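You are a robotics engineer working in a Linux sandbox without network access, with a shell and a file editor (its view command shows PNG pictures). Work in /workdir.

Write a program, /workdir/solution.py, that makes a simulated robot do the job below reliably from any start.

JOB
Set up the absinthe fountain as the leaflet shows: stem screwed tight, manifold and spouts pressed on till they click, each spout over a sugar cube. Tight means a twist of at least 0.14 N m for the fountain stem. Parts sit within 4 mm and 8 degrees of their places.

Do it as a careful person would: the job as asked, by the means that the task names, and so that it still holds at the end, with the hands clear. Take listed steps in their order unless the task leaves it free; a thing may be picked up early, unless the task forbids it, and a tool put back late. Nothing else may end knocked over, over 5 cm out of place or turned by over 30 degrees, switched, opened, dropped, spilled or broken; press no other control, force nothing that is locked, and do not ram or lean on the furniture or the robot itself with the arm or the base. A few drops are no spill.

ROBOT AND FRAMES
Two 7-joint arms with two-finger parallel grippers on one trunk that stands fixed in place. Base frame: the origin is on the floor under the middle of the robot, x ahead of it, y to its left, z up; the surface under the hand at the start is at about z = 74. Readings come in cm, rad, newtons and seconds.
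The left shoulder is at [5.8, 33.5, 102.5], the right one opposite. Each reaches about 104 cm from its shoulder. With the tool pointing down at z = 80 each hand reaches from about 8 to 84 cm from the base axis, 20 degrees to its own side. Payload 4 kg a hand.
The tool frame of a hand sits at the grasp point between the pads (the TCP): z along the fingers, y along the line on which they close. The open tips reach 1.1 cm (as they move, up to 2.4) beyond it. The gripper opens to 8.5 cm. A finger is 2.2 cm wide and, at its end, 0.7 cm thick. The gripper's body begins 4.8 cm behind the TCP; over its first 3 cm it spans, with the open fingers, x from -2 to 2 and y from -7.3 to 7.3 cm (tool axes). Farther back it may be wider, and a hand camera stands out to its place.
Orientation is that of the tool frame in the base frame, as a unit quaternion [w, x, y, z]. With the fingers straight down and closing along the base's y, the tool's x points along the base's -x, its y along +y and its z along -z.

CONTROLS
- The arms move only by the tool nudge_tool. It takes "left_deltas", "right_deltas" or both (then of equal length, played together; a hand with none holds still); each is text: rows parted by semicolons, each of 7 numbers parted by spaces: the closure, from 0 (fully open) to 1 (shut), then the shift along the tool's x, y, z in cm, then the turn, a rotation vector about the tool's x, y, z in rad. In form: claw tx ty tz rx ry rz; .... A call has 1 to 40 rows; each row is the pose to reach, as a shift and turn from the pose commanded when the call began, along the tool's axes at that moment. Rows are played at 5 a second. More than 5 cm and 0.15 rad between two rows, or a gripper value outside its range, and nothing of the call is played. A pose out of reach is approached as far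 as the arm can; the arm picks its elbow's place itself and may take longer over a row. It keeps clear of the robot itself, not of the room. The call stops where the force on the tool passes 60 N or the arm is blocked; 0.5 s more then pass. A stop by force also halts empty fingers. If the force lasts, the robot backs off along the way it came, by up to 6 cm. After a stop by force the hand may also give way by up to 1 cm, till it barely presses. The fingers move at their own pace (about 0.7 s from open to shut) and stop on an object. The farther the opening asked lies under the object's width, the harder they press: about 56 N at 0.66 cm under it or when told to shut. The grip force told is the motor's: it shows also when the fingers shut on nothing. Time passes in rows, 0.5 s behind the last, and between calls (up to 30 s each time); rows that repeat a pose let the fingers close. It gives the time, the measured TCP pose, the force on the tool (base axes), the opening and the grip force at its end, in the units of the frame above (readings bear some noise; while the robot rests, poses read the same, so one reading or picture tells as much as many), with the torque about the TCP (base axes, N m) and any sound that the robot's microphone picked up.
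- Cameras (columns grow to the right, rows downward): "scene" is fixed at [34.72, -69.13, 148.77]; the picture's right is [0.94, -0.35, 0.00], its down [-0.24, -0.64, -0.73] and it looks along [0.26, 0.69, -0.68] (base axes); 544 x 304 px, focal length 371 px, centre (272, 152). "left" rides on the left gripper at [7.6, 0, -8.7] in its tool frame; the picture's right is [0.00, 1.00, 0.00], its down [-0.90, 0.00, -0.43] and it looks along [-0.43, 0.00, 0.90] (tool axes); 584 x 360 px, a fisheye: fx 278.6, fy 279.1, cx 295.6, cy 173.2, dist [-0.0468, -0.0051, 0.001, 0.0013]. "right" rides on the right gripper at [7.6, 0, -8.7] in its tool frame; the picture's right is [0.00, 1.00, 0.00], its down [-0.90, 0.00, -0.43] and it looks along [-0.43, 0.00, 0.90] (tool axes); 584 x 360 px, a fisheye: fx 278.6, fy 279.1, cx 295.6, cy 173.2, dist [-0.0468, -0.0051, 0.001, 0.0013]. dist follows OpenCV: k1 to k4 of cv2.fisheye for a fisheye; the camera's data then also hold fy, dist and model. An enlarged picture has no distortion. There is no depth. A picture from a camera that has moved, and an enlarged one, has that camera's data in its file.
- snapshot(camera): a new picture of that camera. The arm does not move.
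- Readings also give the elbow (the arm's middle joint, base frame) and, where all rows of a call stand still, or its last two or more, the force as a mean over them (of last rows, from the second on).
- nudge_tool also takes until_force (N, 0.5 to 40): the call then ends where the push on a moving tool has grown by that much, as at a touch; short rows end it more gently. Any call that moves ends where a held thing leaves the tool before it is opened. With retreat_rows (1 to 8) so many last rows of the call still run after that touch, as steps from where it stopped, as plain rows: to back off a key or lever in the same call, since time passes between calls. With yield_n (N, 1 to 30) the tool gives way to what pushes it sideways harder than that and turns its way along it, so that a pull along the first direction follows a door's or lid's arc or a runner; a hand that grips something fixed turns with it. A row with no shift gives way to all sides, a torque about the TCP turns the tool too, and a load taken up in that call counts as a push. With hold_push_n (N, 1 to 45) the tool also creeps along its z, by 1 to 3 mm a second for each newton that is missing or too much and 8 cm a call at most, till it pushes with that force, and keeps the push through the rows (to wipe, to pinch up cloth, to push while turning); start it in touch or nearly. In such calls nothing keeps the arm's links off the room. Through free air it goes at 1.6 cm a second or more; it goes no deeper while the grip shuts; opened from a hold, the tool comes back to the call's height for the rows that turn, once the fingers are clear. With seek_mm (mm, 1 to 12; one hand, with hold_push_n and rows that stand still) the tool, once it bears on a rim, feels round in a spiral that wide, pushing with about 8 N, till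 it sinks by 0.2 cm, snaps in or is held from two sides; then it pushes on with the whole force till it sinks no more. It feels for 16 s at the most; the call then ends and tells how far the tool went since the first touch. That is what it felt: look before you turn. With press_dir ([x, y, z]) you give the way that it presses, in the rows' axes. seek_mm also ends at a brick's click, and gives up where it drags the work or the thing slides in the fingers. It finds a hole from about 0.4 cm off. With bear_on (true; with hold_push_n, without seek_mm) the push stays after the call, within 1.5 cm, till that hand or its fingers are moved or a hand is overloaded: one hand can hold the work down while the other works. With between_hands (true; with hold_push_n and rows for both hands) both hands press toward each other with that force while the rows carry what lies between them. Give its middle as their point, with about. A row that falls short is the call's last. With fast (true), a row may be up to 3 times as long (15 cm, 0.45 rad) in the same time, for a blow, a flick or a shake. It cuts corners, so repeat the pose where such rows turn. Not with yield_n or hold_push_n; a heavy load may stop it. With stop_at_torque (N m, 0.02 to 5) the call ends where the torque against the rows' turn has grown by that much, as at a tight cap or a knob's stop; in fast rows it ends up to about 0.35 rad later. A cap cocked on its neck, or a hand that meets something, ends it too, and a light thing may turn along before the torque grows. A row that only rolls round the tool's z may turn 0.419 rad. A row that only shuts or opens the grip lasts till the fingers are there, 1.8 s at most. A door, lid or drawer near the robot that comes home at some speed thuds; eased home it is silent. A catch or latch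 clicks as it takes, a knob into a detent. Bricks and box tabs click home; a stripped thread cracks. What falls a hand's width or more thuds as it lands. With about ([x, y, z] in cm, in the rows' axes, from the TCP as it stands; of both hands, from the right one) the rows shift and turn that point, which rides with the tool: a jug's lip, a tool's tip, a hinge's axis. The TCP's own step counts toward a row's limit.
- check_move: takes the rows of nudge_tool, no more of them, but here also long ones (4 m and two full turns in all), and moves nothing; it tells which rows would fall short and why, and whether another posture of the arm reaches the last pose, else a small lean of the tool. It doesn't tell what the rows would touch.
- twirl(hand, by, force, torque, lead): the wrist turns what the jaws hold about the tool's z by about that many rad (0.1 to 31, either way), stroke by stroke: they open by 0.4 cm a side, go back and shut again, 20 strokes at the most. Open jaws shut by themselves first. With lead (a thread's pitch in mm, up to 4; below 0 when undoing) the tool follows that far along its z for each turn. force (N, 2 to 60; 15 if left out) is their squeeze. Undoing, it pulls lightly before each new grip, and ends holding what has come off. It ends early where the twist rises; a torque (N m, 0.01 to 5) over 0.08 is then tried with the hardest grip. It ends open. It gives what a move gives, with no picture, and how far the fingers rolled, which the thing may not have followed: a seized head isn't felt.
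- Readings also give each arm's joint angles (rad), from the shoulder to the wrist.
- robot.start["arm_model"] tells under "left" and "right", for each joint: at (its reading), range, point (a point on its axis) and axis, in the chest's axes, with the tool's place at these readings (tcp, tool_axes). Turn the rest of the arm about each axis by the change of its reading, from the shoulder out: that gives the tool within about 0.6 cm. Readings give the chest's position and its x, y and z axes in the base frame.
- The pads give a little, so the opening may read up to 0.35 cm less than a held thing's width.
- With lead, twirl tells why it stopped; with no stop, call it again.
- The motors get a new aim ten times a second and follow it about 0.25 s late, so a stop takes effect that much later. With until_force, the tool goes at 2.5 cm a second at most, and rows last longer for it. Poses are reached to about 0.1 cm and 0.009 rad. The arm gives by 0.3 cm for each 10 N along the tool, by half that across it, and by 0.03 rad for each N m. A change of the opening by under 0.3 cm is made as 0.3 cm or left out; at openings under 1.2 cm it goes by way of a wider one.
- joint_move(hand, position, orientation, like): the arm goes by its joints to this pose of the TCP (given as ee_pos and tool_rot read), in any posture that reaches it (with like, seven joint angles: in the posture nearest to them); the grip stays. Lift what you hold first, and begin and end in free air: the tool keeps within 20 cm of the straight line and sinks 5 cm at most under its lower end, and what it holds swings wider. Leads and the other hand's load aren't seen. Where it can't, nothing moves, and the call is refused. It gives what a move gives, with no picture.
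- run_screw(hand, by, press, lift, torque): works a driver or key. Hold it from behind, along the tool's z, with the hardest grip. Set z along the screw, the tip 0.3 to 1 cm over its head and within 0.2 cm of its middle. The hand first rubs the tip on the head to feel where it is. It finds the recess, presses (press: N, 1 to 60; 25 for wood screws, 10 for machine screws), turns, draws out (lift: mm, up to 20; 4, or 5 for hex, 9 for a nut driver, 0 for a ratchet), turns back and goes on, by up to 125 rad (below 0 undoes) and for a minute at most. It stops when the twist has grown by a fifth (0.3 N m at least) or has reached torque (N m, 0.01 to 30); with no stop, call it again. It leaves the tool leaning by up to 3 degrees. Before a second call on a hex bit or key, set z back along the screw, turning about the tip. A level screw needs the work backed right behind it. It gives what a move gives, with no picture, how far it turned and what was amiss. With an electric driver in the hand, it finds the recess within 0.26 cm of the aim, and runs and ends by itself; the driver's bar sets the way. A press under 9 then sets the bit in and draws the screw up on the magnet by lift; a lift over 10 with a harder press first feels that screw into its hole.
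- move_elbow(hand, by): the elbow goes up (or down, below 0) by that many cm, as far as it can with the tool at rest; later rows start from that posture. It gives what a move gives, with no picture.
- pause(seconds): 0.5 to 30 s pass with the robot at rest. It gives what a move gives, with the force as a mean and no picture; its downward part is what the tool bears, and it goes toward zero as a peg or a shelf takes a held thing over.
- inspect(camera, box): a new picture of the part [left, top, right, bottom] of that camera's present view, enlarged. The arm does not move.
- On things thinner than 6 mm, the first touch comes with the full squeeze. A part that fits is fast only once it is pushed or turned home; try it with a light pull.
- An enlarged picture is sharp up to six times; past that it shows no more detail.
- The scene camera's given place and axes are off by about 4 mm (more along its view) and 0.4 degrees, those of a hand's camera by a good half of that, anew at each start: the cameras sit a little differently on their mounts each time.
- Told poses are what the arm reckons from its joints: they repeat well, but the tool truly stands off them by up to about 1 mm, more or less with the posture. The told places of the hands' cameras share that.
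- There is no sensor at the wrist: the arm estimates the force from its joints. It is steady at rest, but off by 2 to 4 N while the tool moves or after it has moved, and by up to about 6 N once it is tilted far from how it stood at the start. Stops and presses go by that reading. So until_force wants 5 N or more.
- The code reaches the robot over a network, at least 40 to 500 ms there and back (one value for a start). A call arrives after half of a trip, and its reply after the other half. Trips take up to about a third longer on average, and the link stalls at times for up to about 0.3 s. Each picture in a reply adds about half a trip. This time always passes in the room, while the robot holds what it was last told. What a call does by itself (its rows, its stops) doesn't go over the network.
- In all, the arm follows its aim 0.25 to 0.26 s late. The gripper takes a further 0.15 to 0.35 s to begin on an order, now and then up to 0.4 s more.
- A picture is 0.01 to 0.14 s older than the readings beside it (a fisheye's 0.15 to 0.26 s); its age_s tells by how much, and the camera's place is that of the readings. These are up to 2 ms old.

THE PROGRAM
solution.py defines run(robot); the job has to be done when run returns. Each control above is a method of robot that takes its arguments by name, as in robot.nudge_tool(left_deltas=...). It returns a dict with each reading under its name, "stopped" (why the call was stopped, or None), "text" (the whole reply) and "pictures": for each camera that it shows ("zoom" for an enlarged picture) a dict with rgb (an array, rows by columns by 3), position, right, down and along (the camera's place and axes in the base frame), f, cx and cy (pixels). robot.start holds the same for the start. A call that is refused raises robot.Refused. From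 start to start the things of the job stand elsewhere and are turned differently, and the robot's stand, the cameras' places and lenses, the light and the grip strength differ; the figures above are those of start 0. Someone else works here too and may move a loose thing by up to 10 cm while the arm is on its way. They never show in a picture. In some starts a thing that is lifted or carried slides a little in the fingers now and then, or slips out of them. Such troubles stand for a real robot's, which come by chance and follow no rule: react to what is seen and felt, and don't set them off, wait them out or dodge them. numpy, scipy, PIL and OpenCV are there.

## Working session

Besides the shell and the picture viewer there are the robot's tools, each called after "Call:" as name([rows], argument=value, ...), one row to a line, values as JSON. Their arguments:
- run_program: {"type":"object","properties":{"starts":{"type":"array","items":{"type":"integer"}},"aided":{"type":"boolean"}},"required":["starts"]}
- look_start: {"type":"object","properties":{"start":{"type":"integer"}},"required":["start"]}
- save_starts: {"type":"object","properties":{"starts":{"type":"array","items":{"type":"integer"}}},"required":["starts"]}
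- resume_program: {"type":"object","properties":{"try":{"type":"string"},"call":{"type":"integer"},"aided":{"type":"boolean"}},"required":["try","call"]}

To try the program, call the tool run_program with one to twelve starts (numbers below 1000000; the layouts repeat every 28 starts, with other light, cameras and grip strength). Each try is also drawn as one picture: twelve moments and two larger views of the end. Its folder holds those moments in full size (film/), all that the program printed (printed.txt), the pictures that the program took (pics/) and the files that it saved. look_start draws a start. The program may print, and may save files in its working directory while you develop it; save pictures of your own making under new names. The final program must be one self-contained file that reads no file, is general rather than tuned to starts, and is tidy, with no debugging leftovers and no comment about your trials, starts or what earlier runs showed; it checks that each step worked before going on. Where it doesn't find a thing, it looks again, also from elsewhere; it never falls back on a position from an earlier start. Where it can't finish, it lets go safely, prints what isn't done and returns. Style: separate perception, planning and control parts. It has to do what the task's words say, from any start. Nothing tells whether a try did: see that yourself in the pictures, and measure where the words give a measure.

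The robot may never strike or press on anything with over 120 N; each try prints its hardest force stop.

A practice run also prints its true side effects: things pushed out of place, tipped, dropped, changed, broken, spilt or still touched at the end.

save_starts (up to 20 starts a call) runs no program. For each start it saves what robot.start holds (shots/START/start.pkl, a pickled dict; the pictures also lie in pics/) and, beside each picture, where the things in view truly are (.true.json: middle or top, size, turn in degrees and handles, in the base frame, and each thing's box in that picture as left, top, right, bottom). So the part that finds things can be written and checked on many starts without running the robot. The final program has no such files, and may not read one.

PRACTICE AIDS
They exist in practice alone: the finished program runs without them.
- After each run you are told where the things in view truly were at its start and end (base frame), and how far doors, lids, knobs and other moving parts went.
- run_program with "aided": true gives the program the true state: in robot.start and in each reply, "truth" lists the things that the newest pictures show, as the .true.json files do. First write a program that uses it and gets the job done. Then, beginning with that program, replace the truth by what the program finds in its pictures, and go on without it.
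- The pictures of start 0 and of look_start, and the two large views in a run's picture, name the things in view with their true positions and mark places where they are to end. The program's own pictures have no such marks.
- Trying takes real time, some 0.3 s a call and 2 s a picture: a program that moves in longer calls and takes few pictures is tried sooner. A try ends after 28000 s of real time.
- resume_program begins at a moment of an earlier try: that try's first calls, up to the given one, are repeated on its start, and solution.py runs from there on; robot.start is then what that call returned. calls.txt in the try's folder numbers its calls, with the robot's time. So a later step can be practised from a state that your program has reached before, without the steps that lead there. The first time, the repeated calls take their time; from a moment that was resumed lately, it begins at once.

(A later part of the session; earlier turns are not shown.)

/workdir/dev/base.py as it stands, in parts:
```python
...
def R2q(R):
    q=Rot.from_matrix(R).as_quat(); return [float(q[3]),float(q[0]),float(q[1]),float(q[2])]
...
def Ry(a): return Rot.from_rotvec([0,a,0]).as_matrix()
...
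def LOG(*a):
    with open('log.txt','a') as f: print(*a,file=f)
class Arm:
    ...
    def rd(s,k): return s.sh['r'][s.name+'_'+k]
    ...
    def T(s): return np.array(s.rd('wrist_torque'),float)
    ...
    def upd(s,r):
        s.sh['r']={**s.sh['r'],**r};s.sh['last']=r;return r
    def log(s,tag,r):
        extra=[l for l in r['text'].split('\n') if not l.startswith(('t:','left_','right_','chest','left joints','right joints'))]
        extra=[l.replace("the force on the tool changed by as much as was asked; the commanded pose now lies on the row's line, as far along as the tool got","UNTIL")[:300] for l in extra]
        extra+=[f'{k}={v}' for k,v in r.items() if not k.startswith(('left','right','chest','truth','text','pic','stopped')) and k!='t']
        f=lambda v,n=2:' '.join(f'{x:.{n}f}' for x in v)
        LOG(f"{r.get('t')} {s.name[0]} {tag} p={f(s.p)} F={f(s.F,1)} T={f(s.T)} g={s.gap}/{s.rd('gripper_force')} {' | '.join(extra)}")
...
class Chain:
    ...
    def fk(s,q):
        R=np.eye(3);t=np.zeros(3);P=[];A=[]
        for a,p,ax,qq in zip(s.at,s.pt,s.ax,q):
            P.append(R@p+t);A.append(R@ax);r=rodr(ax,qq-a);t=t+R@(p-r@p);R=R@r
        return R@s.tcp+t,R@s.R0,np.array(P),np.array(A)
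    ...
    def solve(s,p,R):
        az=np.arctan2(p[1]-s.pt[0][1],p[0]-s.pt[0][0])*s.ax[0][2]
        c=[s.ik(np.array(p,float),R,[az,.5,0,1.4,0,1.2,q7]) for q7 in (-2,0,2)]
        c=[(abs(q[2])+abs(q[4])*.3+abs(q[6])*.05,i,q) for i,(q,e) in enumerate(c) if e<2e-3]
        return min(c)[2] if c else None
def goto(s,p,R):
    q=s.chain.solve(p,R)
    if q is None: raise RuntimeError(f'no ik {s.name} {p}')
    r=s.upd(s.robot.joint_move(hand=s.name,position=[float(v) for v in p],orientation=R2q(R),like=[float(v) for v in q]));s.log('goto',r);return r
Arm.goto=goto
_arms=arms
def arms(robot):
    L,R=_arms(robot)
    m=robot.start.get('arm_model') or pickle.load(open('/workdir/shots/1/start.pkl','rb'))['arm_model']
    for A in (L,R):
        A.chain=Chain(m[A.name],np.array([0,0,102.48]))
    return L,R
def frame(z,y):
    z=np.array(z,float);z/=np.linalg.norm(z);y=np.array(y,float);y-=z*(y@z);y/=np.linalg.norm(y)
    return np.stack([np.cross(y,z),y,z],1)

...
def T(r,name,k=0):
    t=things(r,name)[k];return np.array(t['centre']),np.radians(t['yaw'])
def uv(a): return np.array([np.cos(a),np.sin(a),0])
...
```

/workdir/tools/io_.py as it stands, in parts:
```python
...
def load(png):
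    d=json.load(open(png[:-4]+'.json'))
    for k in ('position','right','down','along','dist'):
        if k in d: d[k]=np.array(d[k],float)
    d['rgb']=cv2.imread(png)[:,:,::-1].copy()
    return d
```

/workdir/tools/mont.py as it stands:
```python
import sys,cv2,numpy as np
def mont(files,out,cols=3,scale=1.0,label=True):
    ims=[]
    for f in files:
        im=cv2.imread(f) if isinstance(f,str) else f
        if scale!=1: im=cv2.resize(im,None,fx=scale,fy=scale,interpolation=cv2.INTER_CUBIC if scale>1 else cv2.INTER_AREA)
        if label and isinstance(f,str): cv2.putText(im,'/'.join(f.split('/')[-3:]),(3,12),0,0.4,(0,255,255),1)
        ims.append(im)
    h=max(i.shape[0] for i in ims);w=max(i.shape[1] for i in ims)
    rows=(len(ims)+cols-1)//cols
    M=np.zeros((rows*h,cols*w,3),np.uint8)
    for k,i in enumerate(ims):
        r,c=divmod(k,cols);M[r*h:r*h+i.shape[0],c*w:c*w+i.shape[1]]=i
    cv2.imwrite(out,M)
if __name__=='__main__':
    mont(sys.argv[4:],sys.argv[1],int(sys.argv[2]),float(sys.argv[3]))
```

```bash
cd /workdir; ls start0/pics shots/1 shots/1/pics; cat runs/015_start1/log.txt; tail -5 runs/015_start1/printed.txt; python3 -c "
import pickle
s=pickle.load(open('shots/1/start.pkl','rb'))
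print(s.keys()); print(s['arm_model'])
"; cat shots/1/pics/*scene.true.json | head -60
```

```text
shots/1:
pics
start.pkl

shots/1/pics:
000_left.json
000_left.png
000_left.true.json
000_right.json
000_right.png
000_right.true.json
000_scene.json
000_scene.png
000_scene.true.json

start0/pics:
000_left.json
000_left.png
000_right.json
000_right.png
000_scene.json
000_scene.png
564.1 r grip p=39.99 -35.01 104.95 F=-1.7 2.2 0.2 T=-0.34 -0.18 0.03 g=4.56/0.1 
568.9 r goto p=79.27 -26.27 88.59 F=0.4 1.1 0.1 T=-0.29 0.07 -0.11 g=4.56/0.1 
570.4 r move p=79.27 -26.43 78.74 F=0.0 -0.1 2.4 T=-0.02 -0.03 -0.10 g=4.56/0.0 
571.9 r move p=79.22 -26.31 76.49 F=0.0 0.8 2.1 T=-0.10 -0.11 0.16 g=4.56/1.1 
573.6 r grip p=79.25 -26.35 76.66 F=1.1 0.1 4.1 T=0.07 0.07 -0.07 g=2.5/50.7 
575.6 r move p=79.15 -26.34 91.41 F=0.3 0.7 -1.1 T=-0.25 -0.15 0.20 g=2.5/51.0 
TRUTH drip spout [([79.5, -25.5, 89.4], -63.0, 90, [88.6, 90.2])]
578.1 l grip p=45.04 40.00 104.97 F=2.4 -0.3 -0.6 T=0.02 0.18 0.13 g=3.2/0.0 
585.7 l goto p=39.59 17.05 112.59 F=2.7 1.2 -1.3 T=-0.14 0.59 0.17 g=3.2/0.0 
           ~~~~~~~~~~~~^^
Refused: it found no way there; nothing moved
dict_keys(['stopped', 'text', 't', 'left_ee_pos', 'left_tool_rot', 'left_contact_force', 'left_wrist_torque', 'left_finger_gap', 'left_gripper_force', 'left_joint angles', 'left_elbow', 'right_ee_pos', 'right_tool_rot', 'right_contact_force', 'right_wrist_torque', 'right_finger_gap', 'right_gripper_force', 'right_joint angles', 'right_elbow', 'chest position', 'chest axes', 'pictures', 'arm_model'])
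{'left': {'at': [-0.36268, 0.49899, -0.95365, 1.44915, 0.40876, 1.40115, 2.54015], 'range': [[-3.05433, 3.05433], [-2.19911, 2.19911], [-3.05433, 3.05433], [0.03491, 2.53073], [-3.05433, 3.05433], [-2.04204, 2.04204], [-3.05433, 3.05433]], 'point': [[6.0, 33.0, -12.84], [5.81, 33.5, 0.0], [15.0, 37.67, 18.47], [24.11, 40.74, 37.19], [40.76, 28.61, 33.93], [49.37, 22.7, 32.15], [49.38, 22.7, 15.4]], 'axis': [[0.0, 0.0, -1.0], [-0.3548, 0.9349, 0.0], [0.4474, 0.1698, 0.878], [0.4642, 0.7951, -0.3903], [0.8131, -0.5573, -0.1684], [0.5656, 0.8247, 0.0016], [0.0013, 0.001, -1.0]], 'slides': [False, False, False, False, False, False, False], 'tcp': [49.4, 22.71, 1.2], 'tool_axes': [[-1.0, -0.0003, -0.0013], [-0.0003, 1.0, 0.001], [0.0013, 0.001, -1.0]]}, 'right': {'at': [-0.11292, 0.31922, -0.76672, 1.43518, 0.22113, 1.47428, 2.49163], 'range': [[-3.05433, 3.05433], [-2.19911, 2.19911], [-3.05433, 3.05433], [0.03491, 2.53073], [-3.05433, 3.05433], [-2.04204, 2.04204], [-3.05433, 3.05433]], 'point': [[6.0, -33.0, -12.84], [5.94, -33.53, 0.0], [12.43, -34.91, 19.97], [18.63, -35.15, 40.09], [34.78, -22.1, 38.24], [43.17, -15.71, 37.22], [43.18, -15.7, 20.48]], 'axis': [[0.0, 0.0, 1.0], [0.1126, 0.9936, 0.0], [-0.3119, 0.0354, -0.9495], [-0.5734, 0.7898, 0.2178], [-0.7928, -0.602, 0.0955], [-0.6048, 0.7964, -0.0006], [-0.001, 0.0, 1.0]], 'slides': [False, False, False, False, False, False, False], 'tcp': [43.19, -15.7, 6.27], 'tool_axes': [[-1.0, 0.0004, -0.001], [0.0004, 1.0, 0.0], [0.001, 0.0, -1.0]]}}
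{"time_s": 0.0, "things": [{"name": "fountain base", "centre": [54.4, 7.0, 75.5], "size": [28.0, 9.6, 3.0], "yaw": -76.0, "tilt": 0, "foot_top_z": [74.0, 77.0], "box": [231, 100, 301, 155]}, {"name": "absinthe glass", "centre": [68.9, 43.5, 78.4], "size": [5.6, 5.6, 8.8], "yaw": -64.0, "tilt": 0, "foot_top_z": [74.0, 82.8], "box": [260, 39, 273, 65]}, {"name": "sugar grille", "centre": [55.7, 35.8, 74.8], "size": [5.7, 5.7, 1.7], "yaw": 144.0, "tilt": 0, "foot_top_z": [74.0, 75.7], "box": [231, 73, 247, 84]}, {"name": "sugar cube", "centre": [70.8, -9.7, 76.8], "size": [1.6, 1.6, 1.6], "yaw": -106.0, "tilt": 0, "foot_top_z": [76.0, 77.6], "box": [336, 136, 343, 144]}, {"name": "absinthe glass", "centre": [37.0, 18.7, 78.4], "size": [5.6, 5.6, 8.8], "yaw": -70.0, "tilt": 0, "foot_top_z": [74.0, 82.8], "box": [187, 91, 209, 124]}, {"name": "sugar grille", "centre": [45.5, 33.2, 74.8], "size": [5.7, 5.7, 1.7], "yaw": 100.0, "tilt": 0, "foot_top_z": [74.0, 75.7], "box": [205, 82, 222, 94]}, {"name": "sugar cube", "centre": [70.2, -13.4, 76.8], "size": [1.6, 1.6, 1.6], "yaw": -92.0, "tilt": 0, "foot_top_z": [76.0, 77.6], "box": [340, 145, 348, 153]}, {"name": "drip spout", "centre": [38.1, -36.7, 74.7], "size": [7.6, 1.5, 3.9], "yaw": -89.0, "tilt": 90, "foot_top_z": [73.9, 75.5], "box": [259, 245, 282, 275]}, {"name": "drip spout", "centre": [79.6, -25.5, 74.7], "size": [7.6, 1.5, 3.9], "yaw": -63.0, "tilt": 90, "foot_top_z": [73.9, 75.5], "box": [383, 164, 412, 180]}, {"name": "rubber seal", "centre": [40.0, -8.8, 75.5], "size": [4.8, 4.8, 3.0], "yaw": 74.0, "tilt": 0, "foot_top_z": [74.0, 77.0], "box": [227, 161, 245, 180]}, {"name": "water globe", "centre": [62.1, -43.1, 79.5], "size": [9.4, 9.4, 11.0], "yaw": 165.0, "tilt": 0, "foot_top_z": [74.0, 85.0], "box": [361, 209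, 407, 258]}, {"name": "fountain lid", "centre": [56.0, -24.5, 76.0], "size": [5.8, 5.8, 4.1], "yaw": 48.0, "tilt": 0, "foot_top_z": [74.0, 78.1], "box": [305, 186, 328, 206]}, {"name": "fountain stem", "centre": [70.6, 16.4, 75.6], "size": [3.6, 3.6, 12.4], "yaw": -92.0, "tilt": 92, "foot_top_z": [73.5, 77.7], "box": [288, 82, 309, 108]}, {"name": "manifold", "centre": [45.5, -23.3, 76.5], "size": [8.5, 4.8, 5.0], "yaw": -95.0, "tilt": 0, "foot_top_z": [74.0, 79.0], "box": [266, 187, 286, 220]}, {"name": "spout block", "centre": [69.3, -11.4, 75.0], "size": [15.0, 6.8, 2.0], "yaw": -99.0, "tilt": 0, "foot_top_z": [74.0, 76.0], "box": [318, 130, 359, 171]}]}
```

View /workdir/start0/pics/000_scene.png

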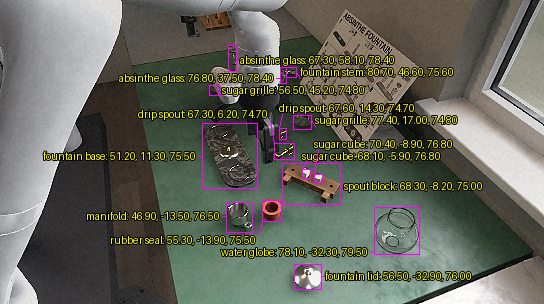

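```bash
cd /workdir; cat runs/015_start1/calls.txt | tail -12 | cut -c1-400; cat > tmp/ref.py <<'E'
import sys;sys.path[:0]=['tools','dev']
from base import *
m=pickle.load(open('shots/1/start.pkl','rb'))['arm_model']
C=Chain(m['right'],np.array([0,0,102.48]))
yaw=np.radians(-63);xs=uv(yaw);zs=np.cross(xs,Z)
for pitch in (0,-0.25):
    RA=frame(-Z,-zs)@Ry(pitch)
    q0=C.solve([79.15,-26.34,91.41] if pitch else [60,-26,91],RA)
    Rs=RA.T@np.stack([xs,Z,zs],1)
    Rw=np.stack([[-1,0,0],[0,-1,0],[0,0,1.]],1)
    R1=Rw@Rs.T;p1=np.array([36.3,-7,101.])
    q1=C.solve(p1,R1);print(R1,q0,q1)
    for s in np.linspace(0,1,7):
        p,R,P,A=C.fk(q0+(q1-q0)*s);print(p,P[3],P[5])
E
python3 tmp/ref.py
```

```text
215 541.4 s inspect
216 554.6 s joint_move
217 563.0 s nudge_tool
218 564.1 s nudge_tool
219 568.9 s joint_move
220 570.4 s nudge_tool
221 571.9 s nudge_tool
222 573.6 s nudge_tool
223 575.6 s nudge_tool
224 576.0 s snapshot
225 578.1 s nudge_tool
226 585.7 s joint_move
[[ 1.  0.  0.]
 [ 0.  0.  1.]
 [-0. -1.  0.]] [ 0.126  0.669  0.     1.348 -0.     1.125  1.916] [-0.178  0.78  -0.016  2.327 -1.404  1.565  1.534]
[ 60. -26.  91.] [ 31.949 -30.241 135.495] [ 60.003 -26.016 121.95 ]
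[ 50.131 -22.692  87.264] [ 32.66  -31.517 135.007] [ 57.978 -28.853 116.561]
[ 41.775 -18.42   87.008] [ 33.297 -32.857 134.508] [ 54.965 -31.489 111.769]
[ 36.03  -13.903  89.413] [ 33.857 -34.259 133.997] [ 51.102 -33.798 107.715]
[33.407 -9.993 93.339] [ 34.334 -35.716 133.476] [ 46.565 -35.681 104.515]
[33.751 -7.497 97.559] [ 34.723 -37.223 132.944] [ 41.553 -37.076 102.258]
[ 36.299  -7.005 101.   ] [ 35.021 -38.775 132.402] [ 36.283 -37.955 101.   ]
[[ 0.969  0.    -0.247]
 [ 0.247  0.     0.969]
 [ 0.    -1.     0.   ]] None [-0.141  0.812 -0.046  2.084 -1.214  1.626  1.329]Traceback (most recent call last):
  File "/workdir/tmp/ref.py", line 14, in <module>
    p,R,P,A=C.fk(q0+(q1-q0)*s);print(p,P[3],P[5])
                     ~~^~~
TypeError: unsupported operand type(s) for -: 'float' and 'NoneType'
```

```bash
cd /workdir
python3 - <<'E'
s=open('dev/base.py').read()
s=s.replace("""    r=s.upd(s.robot.joint_move(hand=s.name,position=[float(v) for v in p],orientation=R2q(R),like=[float(v) for v in q]));s.log('goto',r);return r
""","""    try:
        r=s.upd(s.robot.joint_move(hand=s.name,position=[float(v) for v in p],orientation=R2q(R),like=[float(v) for v in q]));s.log('goto',r);return r
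    except s.robot.Refused:
        LOG('refused',p)
        if depth>1: raise
        q0=np.array(s.rd('joint angles'));pm,Rm,_,_=s.chain.fk((q0+q)/2)
        goto(s,(s.p+np.array(p))/2+np.array([0,0,2]),Rm,depth+1);return goto(s,p,R,depth+1)
""").replace("def goto(s,p,R):","def goto(s,p,R,depth=0):")
open('dev/base.py','w').write(s)
E
cat dev/base.py dev/p5.py > solution.py
python3 - <<'E'
import json,glob,numpy as np
for k in range(14):
    T={}
    for f in glob.glob(f'shots/{k}/pics/*.true.json'):
        for t in json.load(open(f))['things']: T[(t['name'],tuple(t['centre']))]=t
    b=[t for t in T.values() if t['name']=='fountain base'][0];c=np.array(b['centre'][:2]);u=np.array([np.cos(np.radians(b['yaw'])),np.sin(np.radians(b['yaw']))])
    d=lambda p,s:np.hypot(p[0]-5.8,p[1]-s*33.5)
    print(k,c,b['yaw'],'L %.0f R %.0f'%(d(c,1),d(c,-1)),'rings L',[round(d(c+s*9.7*u,1)) for s in (1,-1)],'far:',[(t['name'][-6:],round(min(d(t['centre'],1),d(t['centre'],-1)))) for t in T.values() if min(d(t['centre'],1),d(t['centre'],-1))>69])
E
```

```text
0 [51.2 11.3] -88.0 L 51 R 64 rings L [56, 47] far: [(' glass', 71), ('grille', 73), ('r cube', 69), (' globe', 72), ('n stem', 76)]
1 [54.4  7. ] -76.0 L 55 R 63 rings L [62, 49] far: [('r cube', 69), (' spout', 74)]
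2 [46.9 18.4] 5.0 L 44 R 66 rings L [53, 35] far: [('grille', 71), ('r cube', 73), ('r cube', 71), (' spout', 80), (' block', 71)]
3 [43.7 10.5] -1.0 L 44 R 58 rings L [53, 36] far: [('nifold', 72)]
4 [46.7  2. ] -40.0 L 52 R 54 rings L [61, 42] far: [(' glass', 77), ('r cube', 74), ('r cube', 73), ('n stem', 72), (' block', 72)]
5 [70.7 15. ] 82.0 L 67 R 81 rings L [67, 69] far: [(' glass', 71), (' spout', 75), (' globe', 69)]
6 [48.9 14.3] 2.0 L 47 R 64 rings L [56, 39] far: [('r cube', 75), ('r cube', 74), (' spout', 70), (' spout', 71), (' block', 73), ('eaflet', 89)]
7 [57.5 20.8] -179.0 L 53 R 75 rings L [44, 63] far: [(' glass', 80), ('r cube', 71), ('r cube', 70), (' block', 69), ('eaflet', 87)]
8 [43.6 13.1] 15.0 L 43 R 60 rings L [50, 37] far: [(' globe', 76)]
9 [59.9  5.6] -84.0 L 61 R 67 rings L [67, 56] far: [('r cube', 72), ('grille', 74), ('r cube', 71), (' block', 70), ('eaflet', 89)]
10 [54.4 24.6] -8.0 L 49 R 76 rings L [59, 40] far: [('grille', 70), (' spout', 78), (' globe', 71), ('n stem', 71)]
11 [60.  5.] -90.0 L 61 R 66 rings L [66, 57] far: [(' spout', 79), (' spout', 77), ('nifold', 72), ('eaflet', 92)]
12 [54.8  2.6] -90.0 L 58 R 61 rings L [64, 53] far: [('grille', 70), (' globe', 73), ('eaflet', 85)]
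13 [61.  10.2] 168.0 L 60 R 70 rings L [50, 69] far: [(' spout', 76), ('eaflet', 84)]
```

Call:
resume_program(try="013_start1", call=217, aided=true)

```text
start 1: the program crashed; ended at 586 s after 10 calls; force stops 0; side effects: fount spout2 is still touched; picture: runs/016_start1/film.png
truly, at the start (base frame, cm): fountain base middle [54.4, 7.0, 75.5], turned -76.0 degrees; absinthe glass middle [68.9, 43.5, 78.4], turned -64.0 degrees; sugar grille middle [55.7, 35.8, 74.8], turned 144.0 degrees; sugar cube middle [70.8, -9.7, 76.8], turned -106.0 degrees; absinthe glass middle [37.0, 18.7, 78.4], turned -70.0 degrees; sugar grille middle [45.5, 33.2, 74.8], turned 100.0 degrees; sugar cube middle [70.2, -13.4, 76.8], turned -92.0 degrees; drip spout middle [38.1, -36.7, 74.7], turned -89.0 degrees; drip spout middle [79.6, -25.5, 74.7], turned -63.0 degrees; rubber seal middle [40.0, -8.8, 75.5], turned 74.0 degrees; water globe middle [62.1, -43.1, 79.5], turned 165.0 degrees; fountain lid middle [56.0, -24.5, 76.0], turned 48.0 degrees; fountain stem middle [70.6, 16.4, 75.6], turned -92.0 degrees; manifold middle [45.5, -23.3, 76.5], turned -95.0 degrees; spout block middle [69.3, -11.4, 75.0], turned -99.0 degrees
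truly, at the end (base frame, cm): fountain base middle [54.4, 6.9, 75.5], turned -76.0 degrees; absinthe glass middle [51.9, 16.4, 79.6], turned -64.0 degrees; sugar grille middle [52.0, 16.3, 84.1], turned 144.0 degrees; sugar cube middle [56.9, -2.6, 85.2], turned -76.0 degrees; absinthe glass middle [56.9, -2.8, 79.9], turned -68.0 degrees; sugar grille middle [57.2, -3.3, 84.4], turned 98.0 degrees; sugar cube middle [52.0, 16.2, 84.8], turned -76.0 degrees; drip spout middle [79.5, -25.5, 89.4], turned -63.0 degrees; rubber seal middle [40.0, -8.8, 75.5], turned 74.0 degrees; water globe middle [62.1, -43.1, 79.5], turned 165.0 degrees; fountain lid middle [56.0, -24.5, 76.0], turned 48.0 degrees; fountain stem middle [54.4, 6.9, 82.0], turned 81.0 degrees; manifold middle [54.4, 6.9, 89.3], turned -77.0 degrees; spout block middle [69.3, -11.4, 75.0], turned -99.0 degrees; fountain leaflet middle [87.9, 5.0, 87.3], turned -90.0 degrees
Traceback (most recent call last):
  File "solution.py", line 112, in goto
    r=s.upd(s.robot.joint_move(hand=s.name,position=[float(v) for v in p],orientation=R2q(R),like=[float(v) for v in q]));s.log('goto',r);return r
            ~~~~~~~~~~~~~~~~~~^^^^^^^^^^^^^^^^^^^^^^^^^^^^^^^^^^^^^^^^^^^^^^^^^^^^^^^^^^^^^^^^^^^^^^^^^^^^^^^^^^^^^^^^^^
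Refused: it found no way there; nothing moved

During handling of the above exception, another exception occurred:

Traceback (most recent call last):
  File "solution.py", line 193, in run
    Rs,os_=hand_spout(robot,R,L,c,np.radians(yaw),np.array([40,-5,100.]),pitch)
           ~~~~~~~~~~^^^^^^^^^^^^^^^^^^^^^^^^^^^^^^^^^^^^^^^^^^^^^^^^^^^^^^^^^^
  File "solution.py", line 182, in hand_spout
    B.grip(3.2);B.goto(pb+Z*10+[0,22,0],RB);A.goto(pA,RA);B.move(pb+Z*10,RB)
                                            ~~~~~~^^^^^^^
  File "solution.py", line 117, in goto
    goto(s,(s.p+np.array(p))/2+np.array([0,0,2]),Rm,depth+1);return goto(s,p,R,depth+1)
    ~~~~^^^^^^^^^^^^^^^^^^^^^^^^^^^^^^^^^^^^^^^^^^^^^^^^^^^^
  File "solution.py", line 110, in goto
    if q is None: raise RuntimeError(f'no ik {s.name} {p}')
                  ^^^^^^^^^^^^^^^^^^^^^^^^^^^^^^^^^^^^^^^^^
RuntimeError: no ik right [ 57.718 -16.615  98.236]
```

```bash
cd /workdir; ls runs | tail -3; cat runs/016_start1/log.txt; ls runs/016_start1 runs/016_start1/film
```

```text
014_start1
015_start1
016_start1
564.1 r grip p=39.99 -35.01 104.95 F=-1.7 2.2 0.2 T=-0.34 -0.18 0.03 g=4.56/0.1 
568.9 r goto p=79.27 -26.27 88.59 F=0.4 1.1 0.1 T=-0.29 0.07 -0.11 g=4.56/0.1 
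570.4 r move p=79.27 -26.43 78.74 F=0.0 -0.1 2.4 T=-0.02 -0.03 -0.10 g=4.56/0.0 
571.9 r move p=79.22 -26.31 76.49 F=0.0 0.8 2.1 T=-0.10 -0.11 0.16 g=4.56/1.1 
573.6 r grip p=79.25 -26.35 76.66 F=1.1 0.1 4.1 T=0.07 0.07 -0.07 g=2.5/50.7 
575.6 r move p=79.15 -26.34 91.41 F=0.3 0.7 -1.1 T=-0.25 -0.15 0.20 g=2.5/51.0 
TRUTH drip spout [([79.5, -25.5, 89.4], -63.0, 90, [88.6, 90.2])]
578.1 l grip p=45.04 40.00 104.97 F=2.4 -0.3 -0.6 T=0.02 0.18 0.13 g=3.2/0.0 
585.7 l goto p=39.59 17.05 112.59 F=2.7 1.2 -1.3 T=-0.14 0.59 0.17 g=3.2/0.0 
refused [ 36.277  -6.91  101.173]
runs/016_start1:
calls.txt
film
film.png
log.txt
pics
printed.txt
solution.py

runs/016_start1/film:
00_562s.png
01_562s.png
02_562s.png
03_562s.png
04_562s.png
05_562s.png
06_586s.png
07_586s.png
08_586s.png
09_586s.png
10_586s.png
11_586s.png
```

```bash
cd /workdir; cat > tmp/zero.py <<'E'
import sys;sys.path[:0]=['tools','dev']
from base import *
for k in (1,5):
  s=pickle.load(open(f'shots/{k}/start.pkl','rb'));m=s['arm_model'];print(s['chest position'],s['chest axes'])
  for n in ('left','right'):
    C=Chain(m[n],np.array([0,0,102.48]))
    p,R,P,A=C.fk(np.zeros(7));print(n,p);print(R.round(2).tolist());print(P.round(2).tolist());print(A.round(2).tolist())
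for k in range(14):
  s=pickle.load(open(f'shots/{k}/start.pkl','rb'));print(k,s['chest position'],np.array(s['chest axes'])[0],s['left_ee_pos'],s['right_ee_pos'])
E
python3 tmp/zero.py; ls runs/013_start1/pics | tail -12
```

```text
[0.01, -0.02, 102.47] [[1.0, 0.0004, 0.0], [-0.0004, 1.0, 0.0], [0.0, 0.0, 1.0]]
left [  6.     32.87  206.942]
[[-1.0, -0.0, 0.0], [0.0, -1.0, 0.0], [0.0, 0.0, 1.0]]
[[6.0, 33.0, 89.64], [6.0, 33.53, 102.48], [6.0, 34.17, 123.52], [6.0, 33.54, 144.55], [6.0, 32.89, 165.4], [6.0, 32.89, 175.99], [6.0, 32.87, 192.74]]
[[0.0, 0.0, -1.0], [-0.0, 1.0, 0.0], [0.0, 0.0, 1.0], [0.0, 1.0, -0.0], [0.0, 0.0, 1.0], [0.0, 1.0, -0.0], [0.0, 0.0, 1.0]]
right [  6.012 -32.867 206.94 ]
[[-1.0, -0.0, 0.0], [0.0, -1.0, 0.0], [0.0, 0.0, 1.0]]
[[6.0, -33.0, 89.64], [6.0, -33.53, 102.48], [6.0, -34.17, 123.51], [6.01, -33.54, 144.56], [6.01, -32.89, 165.39], [6.02, -32.88, 175.99], [6.02, -32.87, 192.73]]
[[0.0, 0.0, 1.0], [-0.0, 1.0, 0.0], [-0.0, 0.0, -1.0], [-0.0, 1.0, 0.0], [0.0, -0.0, -1.0], [0.0, 1.0, -0.0], [-0.0, -0.0, -1.0]]
[-0.01, 0.01, 102.48] [[1.0, 0.0004, 0.0], [-0.0004, 1.0, 0.0], [0.0, 0.0, 1.0]]
left [  6.001  32.866 206.939]
[[-1.0, 0.0, -0.0], [-0.0, -1.0, -0.0], [-0.0, -0.0, 1.0]]
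[[6.0, 33.0, 89.64], [6.0, 33.53, 102.48], [6.0, 34.17, 123.52], [6.0, 33.54, 144.55], [5.99, 32.9, 165.4], [5.99, 32.88, 175.99], [6.0, 32.87, 192.74]]
[[0.0, 0.0, -1.0], [0.0, 1.0, 0.0], [0.0, 0.0, 1.0], [0.0, 1.0, -0.0], [-0.0, 0.0, 1.0], [-0.0, 1.0, 0.0], [-0.0, -0.0, 1.0]]
right [  6.028 -32.868 206.945]
[[-1.0, -0.0, 0.0], [0.0, -1.0, 0.0], [0.0, 0.0, 1.0]]
[[6.0, -33.0, 89.64], [6.0, -33.53, 102.48], [6.0, -34.18, 123.51], [6.01, -33.55, 144.56], [6.02, -32.9, 165.4], [6.02, -32.89, 176.0], [6.02, -32.87, 192.74]]
[[0.0, 0.0, 1.0], [0.0, 1.0, 0.0], [-0.0, 0.0, -1.0], [0.0, 1.0, 0.0], [-0.0, -0.0, -1.0], [0.0, 1.0, -0.0], [-0.0, -0.0, -1.0]]
0 [0.01, 0.0, 102.48] [1. 0. 0.] [47.15, 27.03, 107.84] [52.0, -15.69, 100.25]
1 [0.01, -0.02, 102.47] [1. 0. 0.] [49.4, 22.72, 103.69] [43.21, -15.71, 108.76]
2 [-0.01, 0.01, 102.48] [1. 0. 0.] [42.46, 17.67, 106.28] [43.69, -14.23, 105.27]
3 [0.0, -0.0, 102.48] [1. 0. 0.] [42.69, 17.1, 106.13] [47.99, -25.53, 106.76]
4 [-0.02, -0.01, 102.47] [1. 0. 0.] [52.42, 14.15, 99.85] [50.09, -37.65, 98.56]
5 [-0.01, 0.01, 102.48] [1. 0. 0.] [50.77, 19.28, 102.32] [48.42, -24.85, 99.51]
6 [-0.0, 0.0, 102.49] [1. 0. 0.] [50.8, 19.34, 98.93] [51.52, -17.16, 103.97]
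7 [-0.01, 0.01, 102.5] [1. 0. 0.] [53.74, 28.68, 101.82] [52.98, -12.02, 100.51]
8 [-0.0, 0.01, 102.48] [1. 0. 0.] [49.47, 22.49, 106.65] [46.19, -28.53, 102.95]
9 [-0.01, 0.0, 102.49] [1. 0. 0.] [52.14, 15.34, 102.61] [46.98, -27.35, 102.45]
10 [0.01, -0.01, 102.49] [1. 0. 0.] [50.87, 19.18, 102.42] [49.28, -23.0, 101.77]
11 [-0.01, 0.01, 102.48] [1. 0. 0.] [51.72, 16.76, 98.04] [48.36, -24.79, 105.74]
12 [-0.0, 0.01, 102.46] [1. 0. 0.] [48.87, 23.78, 99.47] [48.64, -24.34, 99.18]
13 [0.01, 0.01, 102.48] [1. 0. 0.] [51.76, 16.65, 101.6] [48.23, -25.04, 106.52]
235_left.json
235_left.png
238_left.json
238_left.png
242_left.json
242_left.png
245_left.json
245_left.png
248_left.json
248_left.png
249_zoom.json
249_zoom.png
```

View /workdir/runs/016_start1/film/11_586s.png

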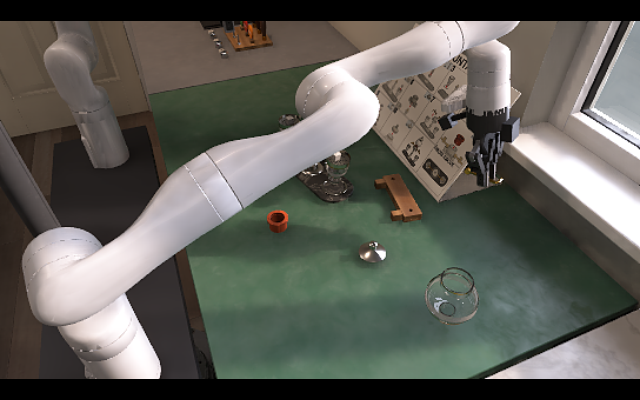

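```bash
cd /workdir
ls runs/003_start8/pics | grep png | tr '\n' ' '; echo; ls runs/004_start1/pics | grep png | head -30 | tr '\n' ' '; python3 - <<'E'
import json,glob,numpy as np
for k in range(14):
    T={}
    for f in glob.glob(f'/workdir/shots/{k}/pics/*.true.json'):
        for t in json.load(open(f))['things']: T[(t['name'],tuple(t['centre']))]=t
    print(k,[(t['name'][-5:],t['centre'][:2],t['yaw']) for t in T.values() if t['name'] in('drip spout','fountain stem','manifold')])
E
```

```text
000_left.png 000_right.png 000_scene.png 002_left.png 003_zoom.png 004_zoom.png 005_zoom.png 006_zoom.png 007_zoom.png 008_zoom.png 009_zoom.png 010_zoom.png 011_zoom.png 012_zoom.png 
000_left.png 000_right.png 000_scene.png 003_left.png 004_zoom.png 008_left.png 009_zoom.png 013_left.png 014_zoom.png 021_left.png 022_zoom.png 025_left.png 026_zoom.png 030_left.png 031_zoom.png 038_left.png 039_zoom.png 043_left.png 044_zoom.png 048_left.png 049_zoom.png 055_right.png 056_zoom.png 060_right.png 061_zoom.png 065_right.png 066_zoom.png 073_right.png 074_zoom.png 077_right.png 0 [('spout', [67.3, 6.2], 24.0), ('spout', [67.6, 14.3], 10.0), (' stem', [80.7, 46.6], 170.0), ('ifold', [46.9, -13.5], 113.0)]
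1 [('spout', [38.1, -36.7], -89.0), ('spout', [79.6, -25.5], -63.0), (' stem', [70.6, 16.4], -92.0), ('ifold', [45.5, -23.3], -95.0)]
2 [('spout', [78.9, 0.4], -104.0), ('spout', [39.4, -7.3], 111.0), (' stem', [70.4, 9.4], 107.0), ('ifold', [57.3, -2.5], -30.0)]
3 [('spout', [65.0, 7.6], -32.0), ('spout', [53.8, -5.5], 119.0), (' stem', [57.7, 36.5], 66.0), ('ifold', [76.5, -18.5], 77.0)]
4 [('spout', [67.1, -12.1], 14.0), ('spout', [71.3, -37.2], -71.0), (' stem', [73.6, 9.1], 2.0), ('ifold', [48.0, -17.2], -16.0)]
5 [('spout', [57.9, 6.4], 26.0), ('spout', [78.2, -14.9], -77.0), (' stem', [47.3, 34.0], -133.0), ('ifold', [56.7, -14.4], 29.0)]
6 [('spout', [76.1, 28.8], -115.0), ('spout', [72.5, 10.2], -19.0), (' stem', [57.1, 2.4], -166.0), ('ifold', [56.8, -26.2], -98.0)]
7 [('spout', [55.6, 6.1], 47.0), ('spout', [34.0, -10.1], -98.0), (' stem', [64.8, 35.1], 74.0), ('ifold', [66.6, 8.8], -10.0)]
8 [('spout', [52.6, -36.2], -55.0), ('spout', [52.9, -24.4], -21.0), (' stem', [58.8, -1.3], -151.0), ('ifold', [41.8, -6.1], 146.0)]
9 [('spout', [56.8, -34.7], 94.0), ('spout', [68.7, -36.2], 30.0), (' stem', [71.1, 29.9], -2.0), ('ifold', [46.8, 20.7], -7.0)]
10 [('spout', [78.8, -7.2], 126.0), ('spout', [38.0, -27.2], -7.0), (' stem', [71.9, 6.8], -160.0), ('ifold', [53.9, 7.2], -62.0)]
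11 [('spout', [78.8, 2.3], -118.0), ('spout', [78.4, -8.4], -90.0), (' stem', [71.8, 35.4], -18.0), ('ifold', [69.7, 0.6], -83.0)]
12 [('spout', [62.8, 12.5], 89.0), ('spout', [47.3, -19.5], 75.0), (' stem', [60.6, 43.1], -117.0), ('ifold', [35.9, -7.3], -113.0)]
13 [('spout', [39.9, -13.3], 161.0), ('spout', [79.5, -13.4], -156.0), (' stem', [61.9, 24.0], -11.0), ('ifold', [37.9, 10.2], -133.0)]
```

```bash
cd /workdir; python3 tools/mont.py tmp/m.png 3 0.9 runs/004_start1/pics/{004,009,026,044,056,061,074,096,113}_zoom.png; python3 tools/mont.py tmp/m2.png 2 1.3 runs/004_start1/pics/{003_left,008_left,021_left,055_right}.png
```

```text
(no output)
```

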